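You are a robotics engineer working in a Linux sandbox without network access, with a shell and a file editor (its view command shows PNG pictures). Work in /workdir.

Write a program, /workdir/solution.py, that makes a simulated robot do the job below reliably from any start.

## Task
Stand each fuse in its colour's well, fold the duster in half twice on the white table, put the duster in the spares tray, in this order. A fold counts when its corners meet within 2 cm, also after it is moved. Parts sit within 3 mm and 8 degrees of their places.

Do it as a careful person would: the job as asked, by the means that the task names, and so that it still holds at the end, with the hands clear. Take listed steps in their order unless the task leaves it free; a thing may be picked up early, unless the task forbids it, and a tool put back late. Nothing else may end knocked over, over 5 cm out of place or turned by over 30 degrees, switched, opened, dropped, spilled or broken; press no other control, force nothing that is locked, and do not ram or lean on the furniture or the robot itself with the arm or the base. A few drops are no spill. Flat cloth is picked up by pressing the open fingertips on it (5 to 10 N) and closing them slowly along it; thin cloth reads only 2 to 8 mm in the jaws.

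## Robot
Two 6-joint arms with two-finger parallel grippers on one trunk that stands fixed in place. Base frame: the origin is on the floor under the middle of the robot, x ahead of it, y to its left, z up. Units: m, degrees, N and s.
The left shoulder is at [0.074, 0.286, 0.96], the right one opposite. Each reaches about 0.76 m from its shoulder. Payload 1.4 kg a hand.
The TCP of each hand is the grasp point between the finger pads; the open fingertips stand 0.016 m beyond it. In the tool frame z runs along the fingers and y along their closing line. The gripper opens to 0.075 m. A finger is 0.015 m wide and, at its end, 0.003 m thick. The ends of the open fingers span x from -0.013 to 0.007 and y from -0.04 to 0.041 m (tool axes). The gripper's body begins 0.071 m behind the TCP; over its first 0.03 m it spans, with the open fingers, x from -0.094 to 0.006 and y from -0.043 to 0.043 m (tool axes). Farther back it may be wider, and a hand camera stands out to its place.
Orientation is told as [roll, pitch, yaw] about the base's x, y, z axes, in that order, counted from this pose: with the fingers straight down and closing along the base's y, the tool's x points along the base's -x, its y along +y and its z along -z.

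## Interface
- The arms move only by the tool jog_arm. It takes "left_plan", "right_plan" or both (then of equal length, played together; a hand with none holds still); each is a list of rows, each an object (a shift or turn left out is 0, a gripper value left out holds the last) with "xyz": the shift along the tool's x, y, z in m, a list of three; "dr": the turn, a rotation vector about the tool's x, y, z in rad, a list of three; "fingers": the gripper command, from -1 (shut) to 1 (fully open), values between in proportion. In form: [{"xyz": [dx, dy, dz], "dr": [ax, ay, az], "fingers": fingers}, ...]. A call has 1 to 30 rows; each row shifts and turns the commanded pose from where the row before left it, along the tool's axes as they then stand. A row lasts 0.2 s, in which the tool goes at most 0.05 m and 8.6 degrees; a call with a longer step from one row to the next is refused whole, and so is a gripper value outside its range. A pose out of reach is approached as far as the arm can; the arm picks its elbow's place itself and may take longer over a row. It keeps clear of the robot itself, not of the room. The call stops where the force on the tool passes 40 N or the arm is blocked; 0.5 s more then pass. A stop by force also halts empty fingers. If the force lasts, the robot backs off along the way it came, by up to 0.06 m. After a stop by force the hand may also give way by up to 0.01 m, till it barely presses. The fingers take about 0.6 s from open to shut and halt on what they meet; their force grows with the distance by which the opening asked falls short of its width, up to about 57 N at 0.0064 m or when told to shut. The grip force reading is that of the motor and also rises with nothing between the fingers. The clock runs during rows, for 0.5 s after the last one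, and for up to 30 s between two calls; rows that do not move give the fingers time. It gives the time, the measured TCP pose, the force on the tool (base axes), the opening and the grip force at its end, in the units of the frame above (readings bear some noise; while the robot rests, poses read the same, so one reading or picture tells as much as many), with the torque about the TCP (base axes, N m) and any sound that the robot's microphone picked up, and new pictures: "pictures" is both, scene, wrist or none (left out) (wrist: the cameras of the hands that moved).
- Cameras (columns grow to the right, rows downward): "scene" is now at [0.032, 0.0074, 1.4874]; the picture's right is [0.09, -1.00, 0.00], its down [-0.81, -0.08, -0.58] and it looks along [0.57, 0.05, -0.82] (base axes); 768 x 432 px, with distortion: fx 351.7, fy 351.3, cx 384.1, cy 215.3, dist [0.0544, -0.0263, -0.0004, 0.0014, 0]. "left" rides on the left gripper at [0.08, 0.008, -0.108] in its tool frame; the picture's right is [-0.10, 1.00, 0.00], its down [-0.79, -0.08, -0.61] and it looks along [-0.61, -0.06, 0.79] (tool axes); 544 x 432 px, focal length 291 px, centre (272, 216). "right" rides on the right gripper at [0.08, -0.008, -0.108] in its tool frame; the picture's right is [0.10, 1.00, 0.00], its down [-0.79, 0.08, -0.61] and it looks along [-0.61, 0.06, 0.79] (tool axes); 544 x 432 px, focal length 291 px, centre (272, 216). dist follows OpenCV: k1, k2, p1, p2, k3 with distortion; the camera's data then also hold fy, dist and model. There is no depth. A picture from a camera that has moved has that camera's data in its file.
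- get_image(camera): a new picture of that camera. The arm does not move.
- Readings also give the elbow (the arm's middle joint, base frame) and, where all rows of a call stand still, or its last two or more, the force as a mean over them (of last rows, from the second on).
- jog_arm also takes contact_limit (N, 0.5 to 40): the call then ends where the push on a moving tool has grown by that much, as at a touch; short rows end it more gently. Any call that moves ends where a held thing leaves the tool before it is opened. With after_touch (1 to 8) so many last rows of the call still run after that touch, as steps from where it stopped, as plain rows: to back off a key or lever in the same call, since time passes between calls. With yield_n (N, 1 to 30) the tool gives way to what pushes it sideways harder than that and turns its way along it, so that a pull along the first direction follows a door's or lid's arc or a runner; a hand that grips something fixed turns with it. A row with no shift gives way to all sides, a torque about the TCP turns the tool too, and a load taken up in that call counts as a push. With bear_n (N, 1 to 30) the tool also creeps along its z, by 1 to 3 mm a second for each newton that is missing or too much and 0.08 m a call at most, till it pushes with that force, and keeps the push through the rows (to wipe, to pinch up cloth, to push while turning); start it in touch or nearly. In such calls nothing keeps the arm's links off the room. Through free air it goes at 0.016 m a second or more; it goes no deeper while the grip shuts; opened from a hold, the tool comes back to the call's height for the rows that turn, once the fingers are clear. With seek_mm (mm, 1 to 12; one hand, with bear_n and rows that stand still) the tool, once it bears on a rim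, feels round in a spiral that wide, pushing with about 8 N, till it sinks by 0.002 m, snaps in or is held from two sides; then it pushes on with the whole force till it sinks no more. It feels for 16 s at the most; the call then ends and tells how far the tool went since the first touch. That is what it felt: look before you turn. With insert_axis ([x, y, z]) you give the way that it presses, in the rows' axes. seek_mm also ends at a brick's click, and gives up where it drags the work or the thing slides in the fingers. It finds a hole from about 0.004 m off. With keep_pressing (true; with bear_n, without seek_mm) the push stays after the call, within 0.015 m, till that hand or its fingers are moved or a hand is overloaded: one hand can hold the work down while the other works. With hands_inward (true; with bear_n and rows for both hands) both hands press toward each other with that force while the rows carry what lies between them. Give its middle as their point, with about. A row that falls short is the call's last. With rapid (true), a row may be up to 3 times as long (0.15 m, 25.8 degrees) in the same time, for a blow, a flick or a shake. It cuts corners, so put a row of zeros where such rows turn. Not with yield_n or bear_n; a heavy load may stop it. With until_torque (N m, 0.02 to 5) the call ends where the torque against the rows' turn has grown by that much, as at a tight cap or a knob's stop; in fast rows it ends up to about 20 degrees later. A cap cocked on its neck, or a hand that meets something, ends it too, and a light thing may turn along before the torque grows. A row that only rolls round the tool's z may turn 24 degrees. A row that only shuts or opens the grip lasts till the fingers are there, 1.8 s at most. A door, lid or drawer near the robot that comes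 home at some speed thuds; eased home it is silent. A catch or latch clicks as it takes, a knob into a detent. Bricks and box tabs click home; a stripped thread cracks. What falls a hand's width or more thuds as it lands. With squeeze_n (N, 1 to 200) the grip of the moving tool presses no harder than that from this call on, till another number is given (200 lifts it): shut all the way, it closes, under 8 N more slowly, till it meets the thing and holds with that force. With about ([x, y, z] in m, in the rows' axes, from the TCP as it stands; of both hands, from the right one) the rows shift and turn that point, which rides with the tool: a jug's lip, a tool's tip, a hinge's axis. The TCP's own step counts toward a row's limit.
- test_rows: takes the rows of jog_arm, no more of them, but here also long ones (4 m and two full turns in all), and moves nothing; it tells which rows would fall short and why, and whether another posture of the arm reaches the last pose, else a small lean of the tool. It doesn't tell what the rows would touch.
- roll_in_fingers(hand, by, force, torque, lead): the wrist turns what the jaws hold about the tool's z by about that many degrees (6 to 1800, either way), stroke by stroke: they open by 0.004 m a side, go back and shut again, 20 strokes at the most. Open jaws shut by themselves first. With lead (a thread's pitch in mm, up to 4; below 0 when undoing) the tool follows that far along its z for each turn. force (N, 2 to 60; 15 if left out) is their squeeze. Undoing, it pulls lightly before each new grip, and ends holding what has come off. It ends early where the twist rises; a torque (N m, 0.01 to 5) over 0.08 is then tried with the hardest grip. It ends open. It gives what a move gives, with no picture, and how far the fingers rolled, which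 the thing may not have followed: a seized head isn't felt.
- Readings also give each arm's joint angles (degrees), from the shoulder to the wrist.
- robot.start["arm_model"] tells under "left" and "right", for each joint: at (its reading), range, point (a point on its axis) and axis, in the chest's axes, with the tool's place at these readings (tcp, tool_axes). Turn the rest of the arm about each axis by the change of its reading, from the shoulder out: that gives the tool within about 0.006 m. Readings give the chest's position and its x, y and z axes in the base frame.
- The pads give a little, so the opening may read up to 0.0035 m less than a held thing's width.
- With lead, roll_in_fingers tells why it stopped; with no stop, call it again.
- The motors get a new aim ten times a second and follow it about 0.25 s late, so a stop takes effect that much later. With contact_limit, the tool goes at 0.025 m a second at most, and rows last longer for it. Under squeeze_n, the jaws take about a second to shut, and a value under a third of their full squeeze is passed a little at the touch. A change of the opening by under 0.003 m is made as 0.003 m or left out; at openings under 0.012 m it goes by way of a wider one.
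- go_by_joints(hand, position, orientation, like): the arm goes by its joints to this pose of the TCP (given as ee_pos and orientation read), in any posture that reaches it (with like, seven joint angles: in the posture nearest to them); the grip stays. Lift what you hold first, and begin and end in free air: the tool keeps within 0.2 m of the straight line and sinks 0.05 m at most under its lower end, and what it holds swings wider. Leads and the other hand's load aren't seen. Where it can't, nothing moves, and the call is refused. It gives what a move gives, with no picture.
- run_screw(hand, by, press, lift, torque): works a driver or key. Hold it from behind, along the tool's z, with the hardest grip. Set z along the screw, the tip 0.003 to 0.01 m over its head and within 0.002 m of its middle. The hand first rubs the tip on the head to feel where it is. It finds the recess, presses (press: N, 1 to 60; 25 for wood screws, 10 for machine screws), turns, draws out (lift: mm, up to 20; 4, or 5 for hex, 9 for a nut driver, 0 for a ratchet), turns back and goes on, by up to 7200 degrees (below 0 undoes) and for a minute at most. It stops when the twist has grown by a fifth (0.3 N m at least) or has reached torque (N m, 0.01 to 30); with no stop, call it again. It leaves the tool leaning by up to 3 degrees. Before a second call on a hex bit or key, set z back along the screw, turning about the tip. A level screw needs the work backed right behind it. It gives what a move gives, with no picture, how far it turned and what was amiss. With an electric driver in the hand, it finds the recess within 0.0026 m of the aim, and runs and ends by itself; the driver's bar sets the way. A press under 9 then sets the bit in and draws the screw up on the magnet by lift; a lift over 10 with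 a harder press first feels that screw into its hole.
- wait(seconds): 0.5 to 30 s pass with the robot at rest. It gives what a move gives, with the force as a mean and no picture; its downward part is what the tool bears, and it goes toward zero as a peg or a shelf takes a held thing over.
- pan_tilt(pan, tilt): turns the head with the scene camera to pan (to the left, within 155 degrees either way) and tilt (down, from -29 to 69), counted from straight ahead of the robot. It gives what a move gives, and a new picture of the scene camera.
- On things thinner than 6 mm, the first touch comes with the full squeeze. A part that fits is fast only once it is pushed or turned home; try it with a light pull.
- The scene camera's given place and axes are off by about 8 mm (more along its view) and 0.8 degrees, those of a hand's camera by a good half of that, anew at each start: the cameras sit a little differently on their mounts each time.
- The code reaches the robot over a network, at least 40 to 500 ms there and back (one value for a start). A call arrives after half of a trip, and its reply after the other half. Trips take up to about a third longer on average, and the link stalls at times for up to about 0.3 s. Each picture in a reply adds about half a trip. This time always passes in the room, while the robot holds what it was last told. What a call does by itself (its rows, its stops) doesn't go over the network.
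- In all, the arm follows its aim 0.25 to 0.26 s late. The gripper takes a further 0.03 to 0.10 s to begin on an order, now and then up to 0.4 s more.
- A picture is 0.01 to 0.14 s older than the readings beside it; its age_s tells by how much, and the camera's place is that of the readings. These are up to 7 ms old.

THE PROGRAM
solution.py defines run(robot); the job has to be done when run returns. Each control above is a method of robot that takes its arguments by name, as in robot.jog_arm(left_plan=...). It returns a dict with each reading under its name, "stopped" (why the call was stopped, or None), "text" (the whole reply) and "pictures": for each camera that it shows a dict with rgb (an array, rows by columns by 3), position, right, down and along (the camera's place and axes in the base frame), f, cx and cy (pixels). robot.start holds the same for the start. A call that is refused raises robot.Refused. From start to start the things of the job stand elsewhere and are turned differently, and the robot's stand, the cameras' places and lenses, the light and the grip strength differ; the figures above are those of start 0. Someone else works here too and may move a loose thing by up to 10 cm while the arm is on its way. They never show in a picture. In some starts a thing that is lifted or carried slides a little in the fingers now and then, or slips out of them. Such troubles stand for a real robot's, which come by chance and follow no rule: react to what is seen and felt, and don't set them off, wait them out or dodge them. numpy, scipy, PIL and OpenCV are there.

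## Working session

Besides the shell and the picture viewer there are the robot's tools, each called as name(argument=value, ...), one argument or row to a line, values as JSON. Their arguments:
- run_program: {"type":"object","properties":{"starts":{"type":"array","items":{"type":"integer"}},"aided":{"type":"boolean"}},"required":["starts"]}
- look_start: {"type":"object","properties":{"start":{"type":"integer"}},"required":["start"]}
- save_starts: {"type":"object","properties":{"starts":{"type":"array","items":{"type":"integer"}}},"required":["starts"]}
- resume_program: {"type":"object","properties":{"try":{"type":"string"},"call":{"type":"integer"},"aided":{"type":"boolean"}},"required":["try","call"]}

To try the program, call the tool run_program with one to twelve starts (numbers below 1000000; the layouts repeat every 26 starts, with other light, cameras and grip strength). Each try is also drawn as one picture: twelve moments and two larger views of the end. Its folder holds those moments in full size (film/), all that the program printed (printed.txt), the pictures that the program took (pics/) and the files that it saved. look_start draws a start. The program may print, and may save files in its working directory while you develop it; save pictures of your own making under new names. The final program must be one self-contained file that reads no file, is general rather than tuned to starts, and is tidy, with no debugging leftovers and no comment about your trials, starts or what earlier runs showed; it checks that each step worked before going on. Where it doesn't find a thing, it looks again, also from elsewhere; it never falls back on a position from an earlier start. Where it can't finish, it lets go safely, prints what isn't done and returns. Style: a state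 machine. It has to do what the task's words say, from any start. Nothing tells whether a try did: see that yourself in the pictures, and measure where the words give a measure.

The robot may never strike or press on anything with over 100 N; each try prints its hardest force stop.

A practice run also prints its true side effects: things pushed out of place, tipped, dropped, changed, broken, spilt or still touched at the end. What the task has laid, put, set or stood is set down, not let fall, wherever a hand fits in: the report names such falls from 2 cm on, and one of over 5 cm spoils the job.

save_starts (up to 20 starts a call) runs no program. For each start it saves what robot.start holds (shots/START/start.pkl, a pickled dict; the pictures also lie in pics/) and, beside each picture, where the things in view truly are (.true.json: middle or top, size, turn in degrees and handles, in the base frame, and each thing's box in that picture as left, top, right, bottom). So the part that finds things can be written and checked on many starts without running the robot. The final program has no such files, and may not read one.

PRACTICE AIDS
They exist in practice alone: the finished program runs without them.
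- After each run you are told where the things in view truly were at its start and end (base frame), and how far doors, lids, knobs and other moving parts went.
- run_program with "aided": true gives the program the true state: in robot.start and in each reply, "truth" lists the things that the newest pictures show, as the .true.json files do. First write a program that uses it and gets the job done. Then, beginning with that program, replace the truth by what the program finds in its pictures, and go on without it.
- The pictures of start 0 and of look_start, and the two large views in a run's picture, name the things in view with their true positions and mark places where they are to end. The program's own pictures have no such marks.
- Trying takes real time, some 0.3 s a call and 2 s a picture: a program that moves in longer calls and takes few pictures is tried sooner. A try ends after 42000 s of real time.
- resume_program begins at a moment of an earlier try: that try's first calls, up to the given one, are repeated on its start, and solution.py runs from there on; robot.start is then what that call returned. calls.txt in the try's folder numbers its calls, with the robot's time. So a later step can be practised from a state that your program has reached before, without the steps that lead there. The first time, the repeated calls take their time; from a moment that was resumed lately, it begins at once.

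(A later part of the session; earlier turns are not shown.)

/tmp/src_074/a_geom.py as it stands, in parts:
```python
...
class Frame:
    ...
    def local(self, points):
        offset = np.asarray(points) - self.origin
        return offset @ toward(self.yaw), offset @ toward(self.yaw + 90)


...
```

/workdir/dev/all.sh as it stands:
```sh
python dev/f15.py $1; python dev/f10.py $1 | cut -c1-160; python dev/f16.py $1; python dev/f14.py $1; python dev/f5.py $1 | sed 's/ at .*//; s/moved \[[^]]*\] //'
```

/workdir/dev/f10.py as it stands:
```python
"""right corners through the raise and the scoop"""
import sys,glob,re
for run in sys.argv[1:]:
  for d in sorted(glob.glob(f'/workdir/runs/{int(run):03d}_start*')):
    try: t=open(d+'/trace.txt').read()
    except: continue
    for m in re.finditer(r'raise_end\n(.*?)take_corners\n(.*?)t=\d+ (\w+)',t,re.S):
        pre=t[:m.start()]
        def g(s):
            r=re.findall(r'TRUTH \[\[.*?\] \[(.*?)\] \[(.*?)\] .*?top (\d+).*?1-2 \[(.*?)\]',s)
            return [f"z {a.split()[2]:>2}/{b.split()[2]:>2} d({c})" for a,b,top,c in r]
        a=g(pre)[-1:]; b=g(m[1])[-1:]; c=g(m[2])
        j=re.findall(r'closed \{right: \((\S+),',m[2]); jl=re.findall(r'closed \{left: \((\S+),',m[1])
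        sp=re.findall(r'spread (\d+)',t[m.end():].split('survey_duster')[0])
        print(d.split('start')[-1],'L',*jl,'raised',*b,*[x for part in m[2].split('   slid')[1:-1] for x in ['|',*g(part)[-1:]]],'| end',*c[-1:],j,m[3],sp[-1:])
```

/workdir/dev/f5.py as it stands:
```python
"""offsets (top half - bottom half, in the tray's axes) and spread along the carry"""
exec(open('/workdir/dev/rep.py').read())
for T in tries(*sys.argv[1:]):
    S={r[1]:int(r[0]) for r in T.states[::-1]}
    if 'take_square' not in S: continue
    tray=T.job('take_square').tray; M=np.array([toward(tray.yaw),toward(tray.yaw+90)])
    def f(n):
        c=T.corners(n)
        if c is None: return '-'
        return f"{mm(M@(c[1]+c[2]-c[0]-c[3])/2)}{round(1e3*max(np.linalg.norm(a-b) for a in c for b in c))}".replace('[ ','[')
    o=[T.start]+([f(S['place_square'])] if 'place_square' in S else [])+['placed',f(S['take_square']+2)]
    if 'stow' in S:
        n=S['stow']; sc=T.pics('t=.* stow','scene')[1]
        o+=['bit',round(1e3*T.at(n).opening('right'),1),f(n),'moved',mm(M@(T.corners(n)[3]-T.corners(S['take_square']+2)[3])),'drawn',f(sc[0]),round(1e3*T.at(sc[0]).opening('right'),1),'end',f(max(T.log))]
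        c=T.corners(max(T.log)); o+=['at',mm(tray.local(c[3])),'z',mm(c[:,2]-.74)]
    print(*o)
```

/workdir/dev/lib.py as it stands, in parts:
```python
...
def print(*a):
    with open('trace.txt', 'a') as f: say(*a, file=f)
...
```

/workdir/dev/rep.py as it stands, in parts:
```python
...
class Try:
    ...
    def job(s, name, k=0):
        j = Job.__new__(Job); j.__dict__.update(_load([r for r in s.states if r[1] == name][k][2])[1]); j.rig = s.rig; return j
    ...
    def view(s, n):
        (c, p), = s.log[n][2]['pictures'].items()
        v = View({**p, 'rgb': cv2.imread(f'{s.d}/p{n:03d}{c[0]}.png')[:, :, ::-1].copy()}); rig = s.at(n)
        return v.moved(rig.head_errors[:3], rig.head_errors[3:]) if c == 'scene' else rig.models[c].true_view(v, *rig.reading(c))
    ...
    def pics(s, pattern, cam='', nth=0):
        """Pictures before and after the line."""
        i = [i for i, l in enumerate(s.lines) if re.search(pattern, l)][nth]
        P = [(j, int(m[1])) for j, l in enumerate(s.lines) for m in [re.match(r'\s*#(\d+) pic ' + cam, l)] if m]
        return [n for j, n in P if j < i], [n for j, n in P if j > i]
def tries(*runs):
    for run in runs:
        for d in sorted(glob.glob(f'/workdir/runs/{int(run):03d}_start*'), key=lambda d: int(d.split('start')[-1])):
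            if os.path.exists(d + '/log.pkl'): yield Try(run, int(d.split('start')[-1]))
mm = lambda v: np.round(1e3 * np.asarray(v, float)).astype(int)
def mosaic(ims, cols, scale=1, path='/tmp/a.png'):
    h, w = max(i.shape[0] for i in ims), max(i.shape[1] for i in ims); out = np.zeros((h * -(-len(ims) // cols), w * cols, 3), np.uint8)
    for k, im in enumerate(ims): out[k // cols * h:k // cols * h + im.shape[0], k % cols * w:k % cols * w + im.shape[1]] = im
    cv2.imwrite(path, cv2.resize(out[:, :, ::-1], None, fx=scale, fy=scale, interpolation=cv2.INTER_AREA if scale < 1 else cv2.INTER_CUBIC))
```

run_program(
  starts=[859,861,862,863,864,866,867,869,870,872,876,877],
  aided=true,
)

```text
start 859: the program ran to its end; ended at 310 s after 173 calls; force stops 0; side effects: none; picture: runs/075_start859/film.png
truly, at the start (base frame, m): green spare fuse middle [0.306, -0.33, 0.769], turned -76.0 degrees; red spare fuse middle [0.301, -0.127, 0.769], turned -52.0 degrees; blue spare fuse middle [0.342, -0.467, 0.769], turned -68.0 degrees; yellow spare fuse middle [0.304, -0.233, 0.769], turned -93.0 degrees; white spare fuse middle [0.323, -0.42, 0.769], turned -92.0 degrees; duster middle [0.469, 0.184, 0.762], its own corners [[0.407, 0.269, 0.741], [0.392, 0.139, 0.768], [0.453, 0.082, 0.741], [0.573, 0.306, 0.741]], 29% lying open; white table top [0.533, -0.021, 0.74], turned -81.0 degrees; spares tray top [0.574, -0.318, 0.744], turned -81.0 degrees; spares tray middle [0.544, -0.323, 0.755], turned -81.0 degrees
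truly, at the end (base frame, m): green spare fuse middle [0.306, -0.33, 0.769], turned -76.0 degrees; red spare fuse middle [0.301, -0.127, 0.769], turned -52.0 degrees; blue spare fuse middle [0.342, -0.467, 0.769], turned -68.0 degrees; yellow spare fuse middle [0.304, -0.233, 0.769], turned -93.0 degrees; white spare fuse middle [0.323, -0.42, 0.769], turned -92.0 degrees; duster middle [0.569, -0.332, 0.749], its own corners [[0.506, -0.231, 0.747], [0.506, -0.227, 0.749], [0.506, -0.23, 0.751], [0.501, -0.233, 0.745]], 25% lying open; white table top [0.533, -0.021, 0.74], turned -81.0 degrees; spares tray top [0.574, -0.318, 0.744], turned -81.0 degrees; spares tray middle [0.544, -0.323, 0.755], turned -81.0 degrees
The job is done.

start 861: the program ran to its end; ended at 316 s after 174 calls; force stops 0; side effects: none; picture: runs/075_start861/film.png
truly, at the start (base frame, m): green spare fuse middle [0.298, -0.284, 0.769], turned -94.0 degrees; red spare fuse middle [0.269, -0.168, 0.769], turned -86.0 degrees; blue spare fuse middle [0.311, -0.423, 0.769], turned -100.0 degrees; yellow spare fuse middle [0.285, -0.218, 0.769], turned -92.0 degrees; white spare fuse middle [0.3, -0.333, 0.769], turned -75.0 degrees; duster middle [0.479, 0.199, 0.762], its own corners [[0.423, 0.288, 0.741], [0.398, 0.16, 0.768], [0.455, 0.098, 0.741], [0.592, 0.312, 0.741]], 29% lying open; white table top [0.527, -0.01, 0.74], turned -86.0 degrees; spares tray top [0.545, -0.31, 0.744], turned -86.0 degrees; spares tray middle [0.514, -0.312, 0.755], turned -86.0 degrees
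truly, at the end (base frame, m): green spare fuse middle [0.298, -0.284, 0.769], turned -94.0 degrees; red spare fuse middle [0.269, -0.168, 0.769], turned -86.0 degrees; blue spare fuse middle [0.311, -0.423, 0.769], turned -100.0 degrees; yellow spare fuse middle [0.285, -0.218, 0.769], turned -92.0 degrees; white spare fuse middle [0.3, -0.333, 0.769], turned -75.0 degrees; duster middle [0.54, -0.321, 0.75], its own corners [[0.455, -0.235, 0.747], [0.458, -0.227, 0.747], [0.458, -0.232, 0.749], [0.456, -0.236, 0.745]], 26% lying open; white table top [0.527, -0.01, 0.74], turned -86.0 degrees; spares tray top [0.545, -0.31, 0.744], turned -86.0 degrees; spares tray middle [0.514, -0.312, 0.755], turned -86.0 degrees
The job is done.

start 862: the program ran to its end; ended at 354 s after 173 calls; force stops 0; side effects: none; picture: runs/075_start862/film.png
truly, at the start (base frame, m): green spare fuse middle [0.323, -0.283, 0.769], turned -110.0 degrees; red spare fuse middle [0.284, -0.19, 0.769], turned -66.0 degrees; blue spare fuse middle [0.373, -0.461, 0.769], turned -56.0 degrees; yellow spare fuse middle [0.292, -0.111, 0.769], turned -104.0 degrees; white spare fuse middle [0.33, -0.337, 0.769], turned -80.0 degrees; duster middle [0.428, 0.215, 0.762], its own corners [[0.36, 0.296, 0.741], [0.353, 0.166, 0.768], [0.418, 0.112, 0.741], [0.524, 0.343, 0.741]], 29% lying open; white table top [0.504, 0.014, 0.74], turned -78.0 degrees; spares tray top [0.563, -0.28, 0.744], turned -78.0 degrees; spares tray middle [0.532, -0.286, 0.755], turned -78.0 degrees
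truly, at the end (base frame, m): green spare fuse middle [0.323, -0.283, 0.769], turned -110.0 degrees; red spare fuse middle [0.284, -0.19, 0.769], turned -66.0 degrees; blue spare fuse middle [0.373, -0.461, 0.769], turned -56.0 degrees; yellow spare fuse middle [0.292, -0.111, 0.769], turned -104.0 degrees; white spare fuse middle [0.33, -0.337, 0.769], turned -80.0 degrees; duster middle [0.557, -0.296, 0.749], its own corners [[0.465, -0.214, 0.747], [0.474, -0.21, 0.748], [0.468, -0.214, 0.754], [0.467, -0.215, 0.745]], 27% lying open; white table top [0.504, 0.014, 0.74], turned -78.0 degrees; spares tray top [0.563, -0.28, 0.744], turned -78.0 degrees; spares tray middle [0.532, -0.286, 0.755], turned -78.0 degrees
The job is done.

start 863: the program ran to its end; ended at 338 s after 191 calls; force stops 0; side effects: none; picture: runs/075_start863/film.png
truly, at the start (base frame, m): green spare fuse middle [0.278, -0.343, 0.769], turned -86.0 degrees; red spare fuse middle [0.401, -0.155, 0.769], turned -119.0 degrees; blue spare fuse middle [0.302, -0.462, 0.769], turned -82.0 degrees; yellow spare fuse middle [0.286, -0.249, 0.769], turned -69.0 degrees; white spare fuse middle [0.277, -0.414, 0.769], turned -82.0 degrees; duster middle [0.454, 0.16, 0.762], its own corners [[0.396, 0.248, 0.741], [0.374, 0.119, 0.768], [0.433, 0.059, 0.741], [0.563, 0.277, 0.741]], 29% lying open; white table top [0.508, -0.048, 0.74], turned -84.0 degrees; spares tray top [0.534, -0.346, 0.744], turned -84.0 degrees; spares tray middle [0.503, -0.35, 0.755], turned -84.0 degrees
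truly, at the end (base frame, m): green spare fuse middle [0.278, -0.343, 0.769], turned -86.0 degrees; red spare fuse middle [0.401, -0.155, 0.769], turned -119.0 degrees; blue spare fuse middle [0.302, -0.462, 0.769], turned -82.0 degrees; yellow spare fuse middle [0.286, -0.249, 0.769], turned -69.0 degrees; white spare fuse middle [0.277, -0.414, 0.769], turned -82.0 degrees; duster middle [0.53, -0.356, 0.748], its own corners [[0.436, -0.277, 0.751], [0.44, -0.271, 0.752], [0.439, -0.275, 0.755], [0.437, -0.275, 0.75]], 26% lying open; white table top [0.508, -0.048, 0.74], turned -84.0 degrees; spares tray top [0.534, -0.346, 0.744], turned -84.0 degrees; spares tray middle [0.503, -0.35, 0.755], turned -84.0 degrees
The job is done.

start 864: the program ran to its end; ended at 396 s after 176 calls; force stops 0; side effects: none; picture: runs/075_start864/film.png
truly, at the start (base frame, m): green spare fuse middle [0.244, -0.33, 0.769], turned -75.0 degrees; red spare fuse middle [0.279, -0.18, 0.769], turned -113.0 degrees; blue spare fuse middle [0.249, -0.452, 0.769], turned -67.0 degrees; yellow spare fuse middle [0.251, -0.22, 0.769], turned -80.0 degrees; white spare fuse middle [0.25, -0.405, 0.769], turned -85.0 degrees; duster middle [0.451, 0.155, 0.762], its own corners [[0.396, 0.244, 0.741], [0.37, 0.117, 0.768], [0.426, 0.054, 0.741], [0.565, 0.267, 0.741]], 29% lying open; white table top [0.497, -0.055, 0.74], turned -86.0 degrees; spares tray top [0.511, -0.355, 0.744], turned -86.0 degrees; spares tray middle [0.48, -0.357, 0.755], turned -86.0 degrees
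truly, at the end (base frame, m): green spare fuse middle [0.244, -0.33, 0.769], turned -75.0 degrees; red spare fuse middle [0.279, -0.18, 0.769], turned -113.0 degrees; blue spare fuse middle [0.249, -0.452, 0.769], turned -67.0 degrees; yellow spare fuse middle [0.251, -0.22, 0.769], turned -80.0 degrees; white spare fuse middle [0.25, -0.405, 0.769], turned -85.0 degrees; duster middle [0.502, -0.363, 0.75], its own corners [[0.426, -0.269, 0.746], [0.438, -0.255, 0.745], [0.434, -0.26, 0.751], [0.427, -0.268, 0.745]], 26% lying open; white table top [0.497, -0.055, 0.74], turned -86.0 degrees; spares tray top [0.511, -0.355, 0.744], turned -86.0 degrees; spares tray middle [0.48, -0.357, 0.755], turned -86.0 degrees
The job is done.

start 866: the program ran to its end; ended at 352 s after 177 calls; force stops 0; side effects: none; picture: runs/075_start866/film.png
truly, at the start (base frame, m): green spare fuse middle [0.317, -0.218, 0.769], turned -60.0 degrees; red spare fuse middle [0.285, -0.092, 0.769], turned -85.0 degrees; blue spare fuse middle [0.364, -0.336, 0.769], turned -61.0 degrees; yellow spare fuse middle [0.292, -0.139, 0.769], turned -83.0 degrees; white spare fuse middle [0.337, -0.283, 0.769], turned -91.0 degrees; duster middle [0.402, 0.316, 0.762], its own corners [[0.329, 0.391, 0.741], [0.331, 0.261, 0.768], [0.4, 0.212, 0.741], [0.488, 0.45, 0.741]], 29% lying open; white table top [0.493, 0.121, 0.74], turned -74.0 degrees; spares tray top [0.575, -0.167, 0.744], turned -74.0 degrees; spares tray middle [0.545, -0.176, 0.755], turned -74.0 degrees
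truly, at the end (base frame, m): green spare fuse middle [0.317, -0.218, 0.769], turned -60.0 degrees; red spare fuse middle [0.285, -0.092, 0.769], turned -85.0 degrees; blue spare fuse middle [0.364, -0.336, 0.769], turned -61.0 degrees; yellow spare fuse middle [0.292, -0.139, 0.769], turned -83.0 degrees; white spare fuse middle [0.337, -0.283, 0.769], turned -91.0 degrees; duster middle [0.57, -0.176, 0.749], its own corners [[0.471, -0.106, 0.746], [0.469, -0.104, 0.747], [0.472, -0.108, 0.749], [0.47, -0.107, 0.745]], 26% lying open; white table top [0.493, 0.121, 0.74], turned -74.0 degrees; spares tray top [0.575, -0.167, 0.744], turned -74.0 degrees; spares tray middle [0.545, -0.176, 0.755], turned -74.0 degrees
The job is done.

start 867: the program ran to its end; ended at 342 s after 178 calls; force stops 0; side effects: none; picture: runs/075_start867/film.png
truly, at the start (base frame, m): green spare fuse middle [0.271, -0.331, 0.769], turned -81.0 degrees; red spare fuse middle [0.283, -0.128, 0.769], turned -116.0 degrees; blue spare fuse middle [0.303, -0.453, 0.769], turned -103.0 degrees; yellow spare fuse middle [0.26, -0.198, 0.769], turned -113.0 degrees; white spare fuse middle [0.3, -0.408, 0.769], turned -74.0 degrees; duster middle [0.437, 0.182, 0.762], its own corners [[0.376, 0.267, 0.741], [0.359, 0.138, 0.768], [0.42, 0.08, 0.741], [0.542, 0.303, 0.741]], 29% lying open; white table top [0.5, -0.024, 0.74], turned -82.0 degrees; spares tray top [0.538, -0.321, 0.744], turned -82.0 degrees; spares tray middle [0.507, -0.326, 0.755], turned -82.0 degrees
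truly, at the end (base frame, m): green spare fuse middle [0.271, -0.331, 0.769], turned -81.0 degrees; red spare fuse middle [0.283, -0.128, 0.769], turned -116.0 degrees; blue spare fuse middle [0.303, -0.453, 0.769], turned -103.0 degrees; yellow spare fuse middle [0.26, -0.198, 0.769], turned -113.0 degrees; white spare fuse middle [0.3, -0.408, 0.769], turned -74.0 degrees; duster middle [0.537, -0.336, 0.75], its own corners [[0.441, -0.273, 0.746], [0.438, -0.251, 0.745], [0.437, -0.254, 0.751], [0.443, -0.278, 0.745]], 26% lying open; white table top [0.5, -0.024, 0.74], turned -82.0 degrees; spares tray top [0.538, -0.321, 0.744], turned -82.0 degrees; spares tray middle [0.507, -0.326, 0.755], turned -82.0 degrees
The job is done.

start 869: the program ran to its end; ended at 298 s after 177 calls; force stops 0; side effects: none; picture: runs/075_start869/film.png
truly, at the start (base frame, m): green spare fuse middle [0.34, -0.308, 0.769], turned -90.0 degrees; red spare fuse middle [0.375, -0.114, 0.769], turned -90.0 degrees; blue spare fuse middle [0.396, -0.472, 0.769], turned -76.0 degrees; yellow spare fuse middle [0.33, -0.229, 0.769], turned -88.0 degrees; white spare fuse middle [0.348, -0.383, 0.769], turned -77.0 degrees; duster middle [0.446, 0.207, 0.762], its own corners [[0.376, 0.285, 0.741], [0.373, 0.155, 0.768], [0.44, 0.104, 0.741], [0.538, 0.338, 0.741]], 29% lying open; white table top [0.529, 0.009, 0.74], turned -76.0 degrees; spares tray top [0.597, -0.283, 0.744], turned -76.0 degrees; spares tray middle [0.567, -0.291, 0.755], turned -76.0 degrees
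truly, at the end (base frame, m): green spare fuse middle [0.34, -0.308, 0.769], turned -90.0 degrees; red spare fuse middle [0.375, -0.114, 0.769], turned -90.0 degrees; blue spare fuse middle [0.396, -0.472, 0.769], turned -76.0 degrees; yellow spare fuse middle [0.33, -0.229, 0.769], turned -88.0 degrees; white spare fuse middle [0.348, -0.383, 0.769], turned -77.0 degrees; duster middle [0.597, -0.296, 0.748], its own corners [[0.511, -0.21, 0.747], [0.509, -0.207, 0.748], [0.507, -0.216, 0.752], [0.511, -0.21, 0.745]], 25% lying open; white table top [0.529, 0.009, 0.74], turned -76.0 degrees; spares tray top [0.597, -0.283, 0.744], turned -76.0 degrees; spares tray middle [0.567, -0.291, 0.755], turned -76.0 degrees
The job is done.

start 870: the program ran to its end; ended at 307 s after 174 calls; force stops 0; side effects: none; picture: runs/075_start870/film.png
truly, at the start (base frame, m): green spare fuse middle [0.278, -0.248, 0.769], turned -93.0 degrees; red spare fuse middle [0.289, -0.133, 0.769], turned -97.0 degrees; blue spare fuse middle [0.327, -0.425, 0.769], turned -71.0 degrees; yellow spare fuse middle [0.294, -0.201, 0.769], turned -89.0 degrees; white spare fuse middle [0.289, -0.311, 0.769], turned -88.0 degrees; duster middle [0.431, 0.251, 0.762], its own corners [[0.367, 0.334, 0.741], [0.355, 0.205, 0.768], [0.417, 0.148, 0.741], [0.533, 0.374, 0.741]], 29% lying open; white table top [0.499, 0.047, 0.74], turned -80.0 degrees; spares tray top [0.545, -0.249, 0.744], turned -80.0 degrees; spares tray middle [0.514, -0.254, 0.755], turned -80.0 degrees
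truly, at the end (base frame, m): green spare fuse middle [0.278, -0.248, 0.769], turned -93.0 degrees; red spare fuse middle [0.289, -0.133, 0.769], turned -97.0 degrees; blue spare fuse middle [0.327, -0.425, 0.769], turned -71.0 degrees; yellow spare fuse middle [0.294, -0.201, 0.769], turned -89.0 degrees; white spare fuse middle [0.289, -0.311, 0.769], turned -88.0 degrees; duster middle [0.536, -0.256, 0.749], its own corners [[0.442, -0.178, 0.746], [0.445, -0.174, 0.746], [0.442, -0.178, 0.752], [0.441, -0.184, 0.745]], 26% lying open; white table top [0.499, 0.047, 0.74], turned -80.0 degrees; spares tray top [0.545, -0.249, 0.744], turned -80.0 degrees; spares tray middle [0.514, -0.254, 0.755], turned -80.0 degrees
The job is done.

start 872: the program ran to its end; ended at 344 s after 198 calls; force stops 0; side effects: none; picture: runs/075_start872/film.png
truly, at the start (base frame, m): green spare fuse middle [0.334, -0.312, 0.769], turned -83.0 degrees; red spare fuse middle [0.346, -0.11, 0.769], turned -68.0 degrees; blue spare fuse middle [0.347, -0.473, 0.769], turned -62.0 degrees; yellow spare fuse middle [0.302, -0.183, 0.769], turned -58.0 degrees; white spare fuse middle [0.328, -0.248, 0.769], turned -64.0 degrees; duster middle [0.449, 0.201, 0.762], its own corners [[0.383, 0.283, 0.741], [0.373, 0.154, 0.768], [0.437, 0.098, 0.741], [0.548, 0.327, 0.741]], 29% lying open; white table top [0.521, -0.001, 0.74], turned -79.0 degrees; spares tray top [0.574, -0.296, 0.744], turned -79.0 degrees; spares tray middle [0.543, -0.302, 0.755], turned -79.0 degrees
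truly, at the end (base frame, m): green spare fuse middle [0.334, -0.312, 0.769], turned -83.0 degrees; red spare fuse middle [0.346, -0.11, 0.769], turned -68.0 degrees; blue spare fuse middle [0.347, -0.473, 0.769], turned -62.0 degrees; yellow spare fuse middle [0.302, -0.183, 0.769], turned -58.0 degrees; white spare fuse middle [0.328, -0.248, 0.769], turned -64.0 degrees; duster middle [0.568, -0.31, 0.752], its own corners [[0.48, -0.241, 0.746], [0.466, -0.225, 0.745], [0.466, -0.231, 0.747], [0.494, -0.225, 0.746]], 26% lying open; white table top [0.521, -0.001, 0.74], turned -79.0 degrees; spares tray top [0.574, -0.296, 0.744], turned -79.0 degrees; spares tray middle [0.543, -0.302, 0.755], turned -79.0 degrees
The job is done.

start 876: the program ran to its end; ended at 299 s after 173 calls; force stops 0; side effects: none; picture: runs/075_start876/film.png
truly, at the start (base frame, m): green spare fuse middle [0.299, -0.283, 0.769], turned -80.0 degrees; red spare fuse middle [0.252, -0.119, 0.769], turned -88.0 degrees; blue spare fuse middle [0.326, -0.393, 0.769], turned -78.0 degrees; yellow spare fuse middle [0.278, -0.201, 0.769], turned -99.0 degrees; white spare fuse middle [0.311, -0.342, 0.769], turned -83.0 degrees; duster middle [0.422, 0.238, 0.762], its own corners [[0.356, 0.319, 0.741], [0.347, 0.189, 0.768], [0.411, 0.135, 0.741], [0.52, 0.364, 0.741]], 29% lying open; white table top [0.496, 0.036, 0.74], turned -79.0 degrees; spares tray top [0.551, -0.259, 0.744], turned -79.0 degrees; spares tray middle [0.521, -0.265, 0.755], turned -79.0 degrees
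truly, at the end (base frame, m): green spare fuse middle [0.299, -0.283, 0.769], turned -80.0 degrees; red spare fuse middle [0.252, -0.119, 0.769], turned -88.0 degrees; blue spare fuse middle [0.326, -0.393, 0.769], turned -78.0 degrees; yellow spare fuse middle [0.278, -0.201, 0.769], turned -99.0 degrees; white spare fuse middle [0.311, -0.342, 0.769], turned -83.0 degrees; duster middle [0.548, -0.267, 0.748], its own corners [[0.454, -0.186, 0.747], [0.461, -0.186, 0.749], [0.457, -0.187, 0.753], [0.452, -0.192, 0.745]], 26% lying open; white table top [0.496, 0.036, 0.74], turned -79.0 degrees; spares tray top [0.551, -0.259, 0.744], turned -79.0 degrees; spares tray middle [0.521, -0.265, 0.755], turned -79.0 degrees
The job is done.

start 877: the program ran to its end; ended at 378 s after 174 calls; force stops 0; side effects: none; picture: runs/075_start877/film.png
truly, at the start (base frame, m): green spare fuse middle [0.291, -0.306, 0.769], turned -87.0 degrees; red spare fuse middle [0.353, -0.138, 0.769], turned -96.0 degrees; blue spare fuse middle [0.422, -0.507, 0.769], turned -84.0 degrees; yellow spare fuse middle [0.283, -0.181, 0.769], turned -100.0 degrees; white spare fuse middle [0.318, -0.396, 0.769], turned -75.0 degrees; duster middle [0.466, 0.178, 0.762], its own corners [[0.407, 0.265, 0.741], [0.388, 0.136, 0.768], [0.448, 0.077, 0.741], [0.573, 0.297, 0.741]], 29% lying open; white table top [0.525, -0.028, 0.74], turned -83.0 degrees; spares tray top [0.558, -0.326, 0.744], turned -83.0 degrees; spares tray middle [0.527, -0.33, 0.755], turned -83.0 degrees
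truly, at the end (base frame, m): green spare fuse middle [0.291, -0.306, 0.769], turned -87.0 degrees; red spare fuse middle [0.353, -0.138, 0.769], turned -96.0 degrees; blue spare fuse middle [0.422, -0.507, 0.769], turned -84.0 degrees; yellow spare fuse middle [0.283, -0.181, 0.769], turned -100.0 degrees; white spare fuse middle [0.318, -0.396, 0.769], turned -75.0 degrees; duster middle [0.55, -0.344, 0.749], its own corners [[0.478, -0.244, 0.747], [0.492, -0.233, 0.745], [0.491, -0.233, 0.747], [0.479, -0.248, 0.745]], 26% lying open; white table top [0.525, -0.028, 0.74], turned -83.0 degrees; spares tray top [0.558, -0.326, 0.744], turned -83.0 degrees; spares tray middle [0.527, -0.33, 0.755], turned -83.0 degrees
The job is done.
```

```bash
cd /workdir && sh dev/all.sh 075
```

```text
 0-3        | 1-2     |start k| widths L M R| close above| L tip-c3   | c0-tip      | R tip-c2    | c1-tip     | span top
-23  -7  -2 |   4  -1 | 872 0 | 194 196 187 | 182 180 |   0 -15  10 |  26   4  21 |   8  17  24 |  15  -5  20 | 338 19
 -3   2   5 |   8   1 | 864 0 | 188 187 190 | 176 185 |   7  -9  17 |  25   2  19 |  11  17  26 |  10 -11   7 | 344 13
 -3   3   9 |  11   3 | 862 0 | 186 188 190 | 179 187 |  33 -18  12 |   1  11  13 |  25  16  28 |   2   1   7 | 338 14
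 -2   2  10 |   5   3 | 861 0 | 190 190 191 | 177 188 |  35 -21  19 |  -2  14  16 |  20   5  25 |  -2   4   7 | 344 11
 -1   1   4 |   2   4 | 863 1 | 192 192 192 | 178 190 |  13 -11  15 |  18   6  11 |   9  10  28 |   8  -3   5 | 345 16
  0   3  10 |   7   2 | 867 0 | 191 191 191 | 177 190 |  31 -25  23 |   5  15  17 |   9   7  22 |   8   1   9 | 341 12
  2   2  18 |   5   2 | 877 0 | 186 188 188 | 177 184 |  35 -15  25 |  -3  -1  24 |  23  16  21 |  -5  -9  12 | 343 19
  8   0   6 |   4   5 | 869 0 | 183 183 185 | 177 181 |  30 -34  21 |   7  21  23 |  17   3  12 |   1  15  28 | 337 16
  8  11   2 |   1   5 | 876 0 | 188 189 188 | 173 183 |   9 -13  20 |  28   9  22 |  10   8  27 |   8  -2   7 | 349 16
 11   8   3 |   3   7 | 859 0 | 184 185 186 | 175 180 |  39 -20  19 |   5   9  19 |  22  18  25 |   3  -3  13 | 338 17
 15  10   2 |   4   3 | 870 0 | 186 185 187 | 177 181 |  22 -17  25 |  21   9  17 |   2   5  25 |  16   2   8 | 347 18
 16   3  13 |   2   6 | 866 0 | 186 185 188 | 174 183 |  34 -14  21 |   0  -2   2 |  24  19  22 |   8  -5  16 | 338 17
859 L 7 raised z 15/ 7 d(3 11 8) | z 39/35 d(3 14 4) | z 35/30 d(6 10 5) | end z 32/32 d(2 8 0) ['2.5'] fold_over ['10']
861 L 8.2 raised z 20/13 d(4 8 7) | z 34/28 d(3 10 6) | z 35/30 d(6 7 5) | end z 32/32 d(2 5 0) ['2.6'] fold_over ['13']
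862 L 9.4 raised z 15/ 1 d(8 6 14) | z 37/24 d(5 11 13) | z 34/26 d(13 6 8) | end z 28/30 d(7 3 -2) ['2.9'] fold_over ['12']
863 L 7.8 raised z 14/ 5 d(4 6 9) | z 29/21 d(1 9 8) | z 28/22 d(6 5 6) | end z 31/31 d(3 2 0) ['2.5'] fold_over ['9']
864 L 6.8 raised z 16/ 6 d(7 5 10) | z 41/33 d(6 10 8) | z 30/23 d(10 5 7) | end z 34/35 d(4 3 -1) ['2.6'] fold_over ['9']
866 L 7.4 raised z  6/ 1 d(4 8 5) | z 26/18 d(-3 10 8) | z 36/31 d(10 -6 5) | end z 33/34 d(5 3 -1) ['2.6'] fold_over ['10']
867 L 6.1 raised z 12/ 1 d(4 7 11) | z 31/25 d(2 10 6) | z 30/23 d(8 8 7) | end z 35/35 d(3 7 0) ['2.6'] fold_over ['9']
869 L 7 raised z  8/ 1 d(3 5 7) | z 24/ 5 d(-9 8 19) | z 33/22 d(13 -15 11) | end z 28/28 d(9 -12 0) ['2.6'] fold_over ['10']
870 L 7.6 raised z 11/ 1 d(2 8 10) | z 31/26 d(2 10 5) | z 32/26 d(9 5 6) | end z 30/29 d(2 4 1) ['2.5'] fold_over ['8']
872 L 3.9 raised z  7/ 1 d(0 -1 6) | z 39/21 d(-10 13 18) | z 29/23 d(4 2 6) | end z 39/35 d(-1 3 4) ['2.7'] fold_over ['45']
876 L 7.4 raised z 10/ 1 d(4 8 9) | z 35/25 d(1 14 10) | z 27/22 d(9 6 5) | end z 29/29 d(3 5 0) ['2.5'] fold_over ['13']
877 L 6.1 raised z 16/ 6 d(4 7 10) | z 27/19 d(3 10 8) | z 28/20 d(7 7 8) | end z 34/34 d(3 6 0) ['2.6'] fold_over ['14']
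start | offset  | raised c2-flat| drawn| tip-flat    | c1-tip      | c2-tip      | fin     spread
  859 |  -1   3 |  24 -18   7 |  23 |  48  24  17 | -23 -28  15 | -25 -36  15 |   0  -2  10
  861 |  -2  -1 |  16  -9  13 |  22 |  47  24  17 | -29 -23  15 | -31 -27  15 |   5   9  13
  862 |   1  -1 |  12  -7   2 |  11 |  37  23  20 | -17 -21   8 | -24 -25  10 |   6   2  12
  863 | -13   8 |  13  -7   5 |  16 |  42  24  19 | -27 -20  12 | -30 -22  12 |   8  -1  9
  864 |  -7  14 |  23 -11   6 |  23 |  50  23  20 | -24 -23  14 | -28 -26  15 |   6   4  9
  866 |  -2   4 |  31  -7   1 |  25 |  49  23  23 | -23 -14  10 | -28 -17  11 |   5   3  10
  867 | -11   6 |  22  -5   1 |  20 |  47  25  21 | -25 -18  14 | -28 -24  14 |  -5   0  9
  869 | -11  -8 |  27  -8   1 |  23 |  50  21  19 | -22 -18   9 | -31  -6   9 |  -2  -1  10
  870 | -17   6 |  16  -9   1 |  15 |  39  23  19 | -24 -22  11 | -26 -25  10 |   3   2  8
  872 | -15  14 |  44 -12   1 |  37 |  64  25  21 | -32 -25  18 | -31 -28  14 | -27 -17  45
  876 |  -7   8 |  13  -9   1 |  12 |  34  25  19 | -19 -21  10 | -22 -26  10 |   8  -4  13
  877 |   3   9 |  22  -8   7 |  23 |  51  24  20 | -29 -17  14 | -31 -23  14 |   8   0  14
[ -7   5  22  -9   4  21  46  24  20 -24 -21  12 -28 -24  12   1   0  14]
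[ 6  6  9  3  4  7  8  1  2  4  4  3  3  7  2  9  6 10]
start c | bot-stack | tip-bot    | inset  | top-tip | slid   | fin    | 0-3    | 1-2    | z spread
  870 0 |  12  -8 |  22 -32  21 |  21  21 | -23  33 |  -3   0 |   3   2 |   4   6 |   1  -2 |  5  8
  863 0 |   0 -17 |  32 -19  15 |  18  12 | -29  21 |  -4   3 |   8  -1 |  -1  -2 |   0   0 |  7  9
  864 0 |   1 -12 |  30 -22  22 |  24   3 | -26  27 |  -1   0 |   6   4 |  -4   2 |   3  -1 |  6  9
  867 0 |   5  -7 |  28 -33  22 |  25  19 | -34  34 |  -1   1 |  -5   0 |  -1   4 |   1  -6 |  5  9
  859 0 |  -2  -5 |  36 -34  23 |  31  26 | -38  31 |  -2  -1 |   0  -2 |   7   7 |  -4  -7 |  5 10
  866 0 |  -2  -8 |  42 -31  20 |  34  13 | -64  58 | -27  25 |   5   3 |   3   5 |  -3   3 |  5 10
  862 0 |  -3  -2 |  39 -38  23 |  25  29 | -33  41 |  -1   1 |   6   1 |  -3   2 |   7   4 |  7 12
  861 0 |  -4  -3 |  40 -38  23 |  32  26 | -38  47 |  -3   1 |   5   9 |  -2   3 |   0   4 |  5 13
  876 0 |   2 -12 |  32 -30  22 |  20  18 | -26  26 |  -2  -1 |   8  -3 |   5   9 |  -1  -3 |  7 13
  877 0 | -21 -10 |  50 -23  14 |  36   5 | -44  23 |  -1   0 |   8   0 |  -4   4 |   1 -13 |  5 14
  872 0 |  18 -17 |  20 -21  20 |  31   9 | -68  33 | -21  29 | -27 -17 | -22 -10 |  -3  -2 |  5 45
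  869 1 |  10   4 |  36 -43  16 |  38  23 | -51  61 | -13  18 |  -2  -1 |   0   1 |   3  10 |  7 10
mean [  1  -9  34 -29  20  27  16 -38  34  -6   5   2   0  -2   3   0  -2   6  14]
sd   [ 9  5  8  7  3  6  8 14 10  9 10 10  6  7  5  3  5  1 10]
mean [ 10   4  36 -43  16  38  23 -51  61 -13  18  -2  -1   0   1   3  10   7  10]
sd   [0 0 0 0 0 0 0 0 0 0 0 0 0 0 0 0 0 0 0]
859 [0 -2]10 placed [-1  0]9 bit 4.0 [-1  2]10 drawn [2 2]8 3.7 end [3 3]9
861 [3 10]13 placed [4 10]13 bit 6.8 [5 10]13 drawn [2 3]8 6.5 end [3 6]9
862 [6 2]12 placed [5 2]11 bit 3.9 [6 3]11 drawn [5 2]10 3.6 end [5 2]10
863 [8 0]9 placed [7 1]8 bit 6.9 [8 1]8 drawn [2 3]7 6.9 end [3 3]7
864 [5 5]9 placed [6 15]18 bit 7.2 [8 15]19 drawn [12  4]25 7.2 end [10 10]18
866 [5 3]10 placed [5 3]10 bit 6.7 [4 3]9 drawn [0 0]5 6.3 end [0 0]5
867 [-5  0]9 placed [-5  3]10 bit 7.8 [-6  3]11 drawn [-1 22]25 7.5 end [-2 23]27
869 [-2 -1]10 placed [-2 -1]10 bit 6.7 [-2 -1]10 drawn [-3 -1]11 6.7 end [-3 -1]10
870 [2 2]8 placed [2 2]9 bit 6.4 [4 6]12 drawn [3 1]8 6.2 end [3 5]11
872 [-26 -18]45 placed [-26 -17]45 bit 3.2 [-28 -11]44 drawn [-20  10]29 3.1 end [-20   9]29
876 [8 -3]13 placed [8 -3]12 bit 3.5 [8 -2]12 drawn [6 2]12 3.5 end [6 1]12
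877 [8 1]14 placed [7 4]13 bit 3.5 [7 6]15 drawn [13 13]20 3.5 end [15 11]20
```

```bash
cd /workdir && sed -n '/take_square/,/survey_duster/p' runs/075_start867/trace.txt | grep -v TRUTH | cut -c1-200; python dev/at.py 075 'take_square' 1,2,3,4,5,6 6 0.46 - 867 864 877 863 862
```

```text
#144 t=282 take_square
   by 60
  #146 pic right
  corner right [387.1 -31.8 747.6] [3 0 0] 0 0.9561
   by 60
   arrive {right: [2.9154 0.4616 2.1935]} ([-0.5 0.5 -0.1])
   arrive {right: [-3.5372 -0.7301 -5.2003]} ([0.2 -1 -0.2])
   pressed {right: ([-1.7 -0.4 -1.8], 3.9)}
  #153 pic right
   slid [5 -7 0] 
  #155 pic right
   slid [12 -5 4] 
  #157 pic right
   slid [5 0 3] 
  #160 pic right
   closed {right: (10.4, 0)}  rel tips [[-60 134 -13] [-60 142 -12]]
  #163 pic right
   closed {right: (8.1, 0)}  rel tips [[-55 143 -12] [-56 150 -10]]
#166 t=318 stow
   by 55
  #169 pic scene
   last (0.1557, -0.03697) (0.1579, -0.06445) -0.4055
   arrive {right: [1.975 -0.0431 -2.241]} ([-0.3 0.3 -0.2])
   arrive {right: [-3.0715 -0.6382 -2.4893]} ([-0.5 -0.9 0])
  #173 pic right
   aimed {right: [535.5 -388.6 765.1]} 
  #176 pic right
   released 
#176 t=338 survey_duster
(995, 2118, 3)
```

View /tmp/a.png

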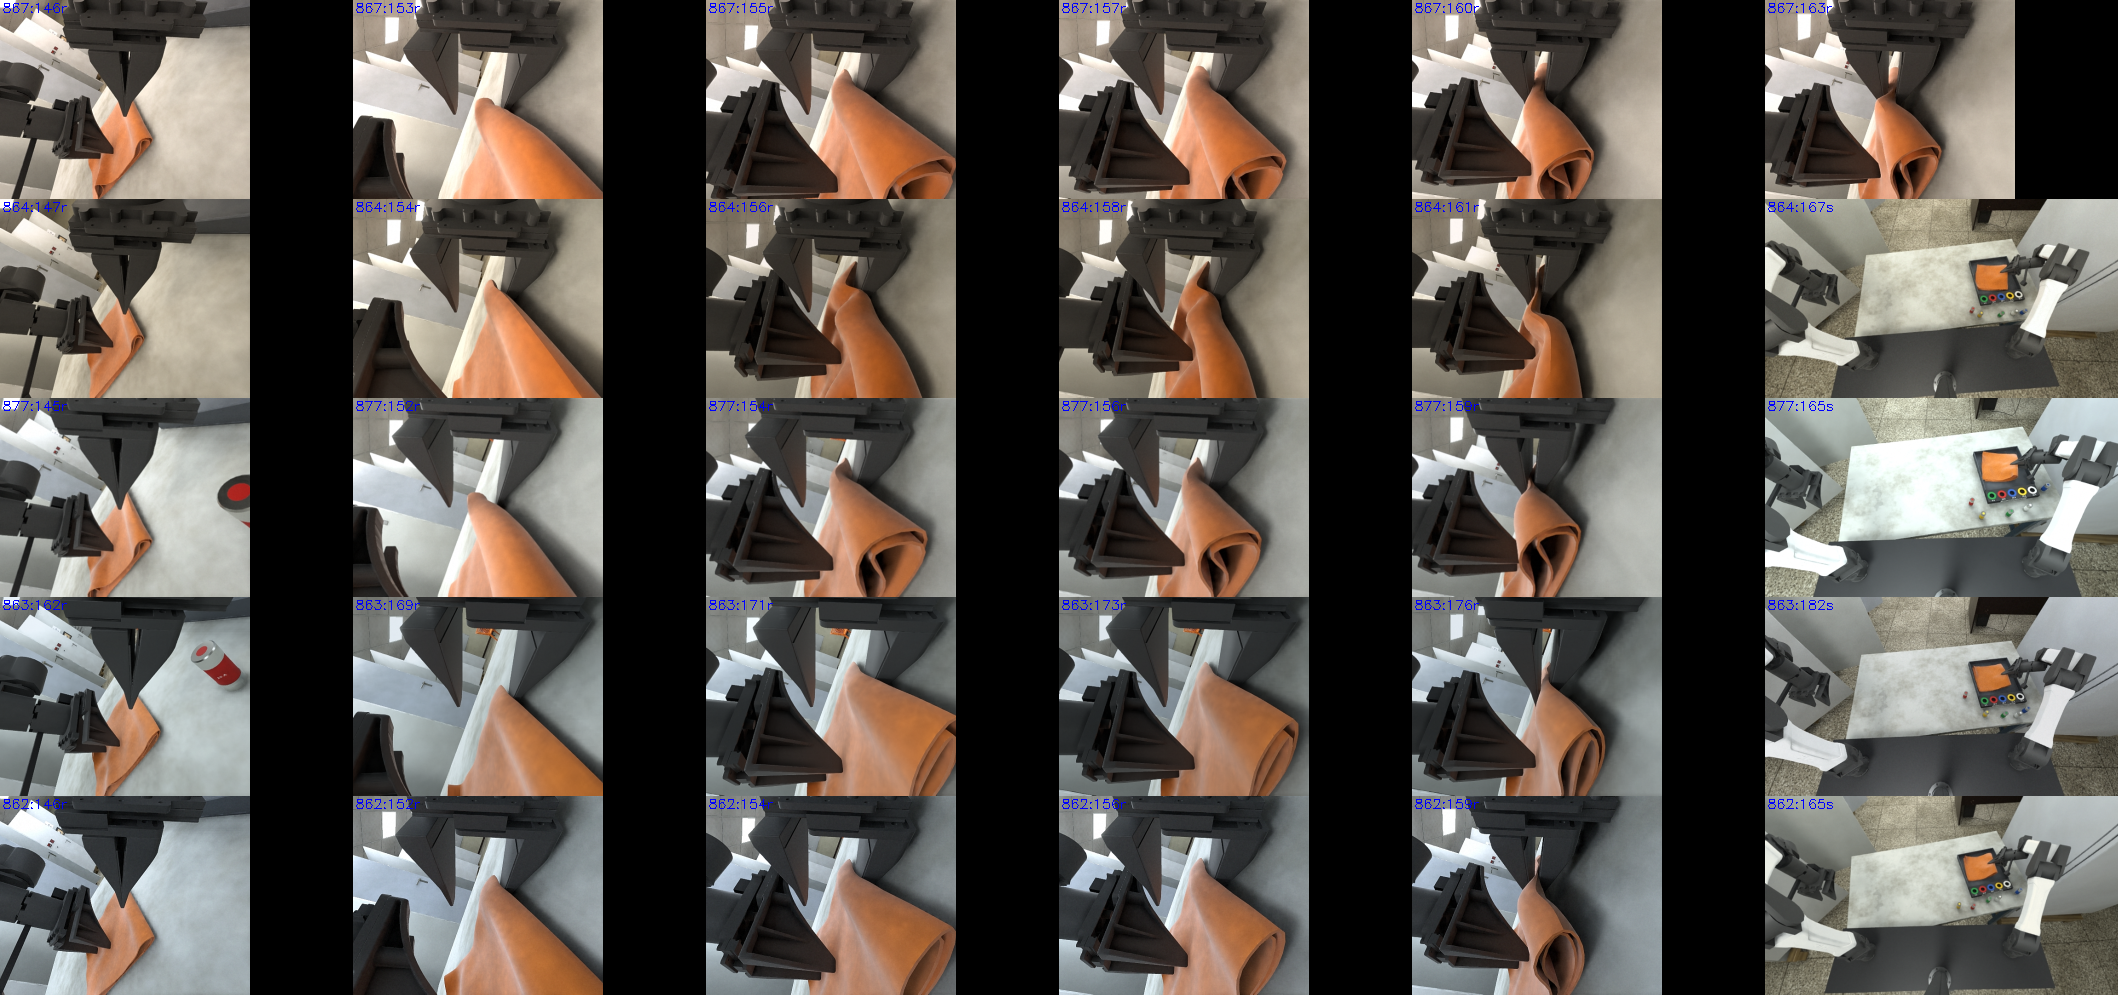

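```bash
cd /workdir && cat dev/f5.py | head -30; cat > dev/f17.py <<'E'
import sys,subprocess
exec(open('/workdir/dev/rep.py').read())
rows=[]
for run in sys.argv[1:]:
    out={int(l.split()[0]):l for l in subprocess.run(['python','dev/f5.py',run],capture_output=True,text=True).stdout.splitlines()}
    for T in tries(run):
        l=out.get(T.start,'')
        if ' end ' not in l: continue
        a,b=T.job('place_square').duster,T.job('take_square').duster
        l=re.sub(r'moved \[[^]]*\] ','',re.sub(' at .*','',l))
        v=[np.array(m.split(),float) for m in re.findall(r'\[([^]]*)\]',l)]
        rows.append((mm(a.local(b.origin))[1],f"{mm(a.local(b.origin))} {b.yaw-a.yaw:3.0f} {T.start} pl {(v[1]-v[0]).astype(int)} end {(v[-1]-v[0]).astype(int)} {re.search(r'bit (\S+)',l)[1]}"))
for r in sorted(rows): print(r[1])
E
python dev/f17.py 070 071 072 073 074 075 | paste - - | column -t -s$'\t'
```

```text
"""offsets (top half - bottom half, in the tray's axes) and spread along the carry"""
exec(open('/workdir/dev/rep.py').read())
for T in tries(*sys.argv[1:]):
    S={r[1]:int(r[0]) for r in T.states[::-1]}
    if 'take_square' not in S: continue
    tray=T.job('take_square').tray; M=np.array([toward(tray.yaw),toward(tray.yaw+90)])
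    def f(n):
        c=T.corners(n)
        if c is None: return '-'
        return f"{mm(M@(c[1]+c[2]-c[0]-c[3])/2)}{round(1e3*max(np.linalg.norm(a-b) for a in c for b in c))}".replace('[ ','[')
    o=[T.start]+([f(S['place_square'])] if 'place_square' in S else [])+['placed',f(S['take_square']+2)]
    if 'stow' in S:
        n=S['stow']; sc=T.pics('t=.* stow','scene')[1]
        o+=['bit',round(1e3*T.at(n).opening('right'),1),f(n),'moved',mm(M@(T.corners(n)[3]-T.corners(S['take_square']+2)[3])),'drawn',f(sc[0]),round(1e3*T.at(sc[0]).opening('right'),1),'end',f(max(T.log))]
        c=T.corners(max(T.log)); o+=['at',mm(tray.local(c[3])),'z',mm(c[:,2]-.74)]
    print(*o)bash: column: command not found
```

```bash
cd /workdir && python dev/f17.py 070 071 072 073 074 075 | paste - -
```

```text
[-54   6]  -7 760 pl [1 2] end [ 2 12] 9.5	[-24  19]  -3 729 pl [0 0] end [12 15] 8.4
[-73  20]  -5 789 pl [1 1] end [-1 -3] 3.4	[11 21]   1 843 pl [1 6] end [1 6] 6.9
[ 6 24]   2 791 pl [0 0] end [ 4 12] 4.0	[-70  28]  -7 737 pl [ 1 -2] end [-14  54] 10.5
[-70  31]  -9 812 pl [ 2 -1] end [-1 -4] 4.0	[-24  32]  -6 877 pl [-1  3] end [ 7 10] 3.5
[-56  33] -10 734 pl [1 1] end [ 1 -4] 3.7	[-29  34]  -5 755 pl [1 1] end [  9 -10] 6.1
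[-49  34]  -8 811 pl [0 0] end [-4  7] 6.8	[-66  34]  -7 864 pl [ 1 10] end [5 5] 7.2
[-62  35]  -7 759 pl [0 0] end [-3  1] 3.3	[-49  36]  -7 733 pl [-2  1] end [-4 11] 5.9
[-53  36]  -3 867 pl [0 3] end [ 3 23] 7.8	[-6 36]  -7 807 pl [-3  3] end [3 5] 6.5
[-6 38]   1 739 pl [1 4] end [-1 10] 3.6	[-59  42]  -4 841 pl [2 3] end [0 0] 6.3
[-17  43]  -8 809 pl [-1  1] end [-1 21] 10.0	[ 1 44]   0 869 pl [0 0] end [-1  0] 6.7
[-10  46]  -3 859 pl [-1  2] end [3 5] 4.0	[-70  47] -15 863 pl [-1  1] end [-5  3] 6.9
[17 47]  -2 872 pl [0 1] end [ 6 27] 3.2	[-9 54] -10 861 pl [1 0] end [ 0 -4] 6.8
[-31  57]  -2 758 pl [-1  1] end [-1 19] 3.7	[-37  57]  -8 757 pl [2 0] end [13  8] 9.0
[-25  61]  -0 794 pl [0 0] end [1 7] 4.0	[-20  62]  -9 731 pl [1 2] end [0 3] 6.4
[-31  72]  -6 846 pl [1 0] end [-4 -5] 6.5	[-26  74]  -4 810 pl [1 1] end [ 3 -2] 3.4
[-7 75]  -7 862 pl [-1  0] end [-1  0] 3.9	[-45  82]   1 738 pl [-1  0] end [-2 -1] 3.4
[-49  84]   3 798 pl [1 2] end [ 2 16] 6.7	[-19  87]  -4 844 pl [-1  1] end [-4  6] 6.6
[-13  89]  -3 735 pl [2 0] end [ 2 -8] 3.4	[39 91]   0 728 pl [-1  1] end [ 3 -6] 5.7
[-44  95]  -5 732 pl [0 1] end [2 1] 3.5	[-48  97] -10 792 pl [-3 -2] end [ 0 17] 5.7
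[-36 109]  -3 876 pl [0 0] end [-2  4] 3.5	[-35 111]  -4 870 pl [0 0] end [1 3] 6.4
[-52 111]  -3 850 pl [0 1] end [0 0] 6.4	[-13 114]  -0 866 pl [0 0] end [-5 -3] 6.7
[-26 116]   2 736 pl [-1  0] end [-6  0] 3.4	[ 58 119]  -0 730 pl [0 0] end [-1 -3] 5.9
[-27 133]  -2 762 pl [-1  0] end [ 2 17] 3.2	
```

```bash
cd /workdir && python - <<'E'
exec(open('/workdir/dev/rep.py').read())
ims=[]
for s in (867,877,809,758,792,798,762,729,863,862,866,870,869,861):
    T=Try(int(glob.glob(f'runs/07*start{s}')[0][5:8]),s); P=T.pics('t=.* take_square','right')[1]
    for k,box in ((0,(200,200,420,420)),(1,(220,140,440,360)),(2,(220,120,532,432))):
        im=T.view(P[k]).rgb[::-1,::-1][box[1]:box[3],box[0]:box[2]]; im=cv2.resize(im,(240,240),interpolation=cv2.INTER_CUBIC)
        im=np.ascontiguousarray(np.rot90(im,-1)); cv2.putText(im,str(s),(2,12),0,.45,(0,0,255),1); ims.append(im)
mosaic(ims,6)
E
```

```text
(no output)
```

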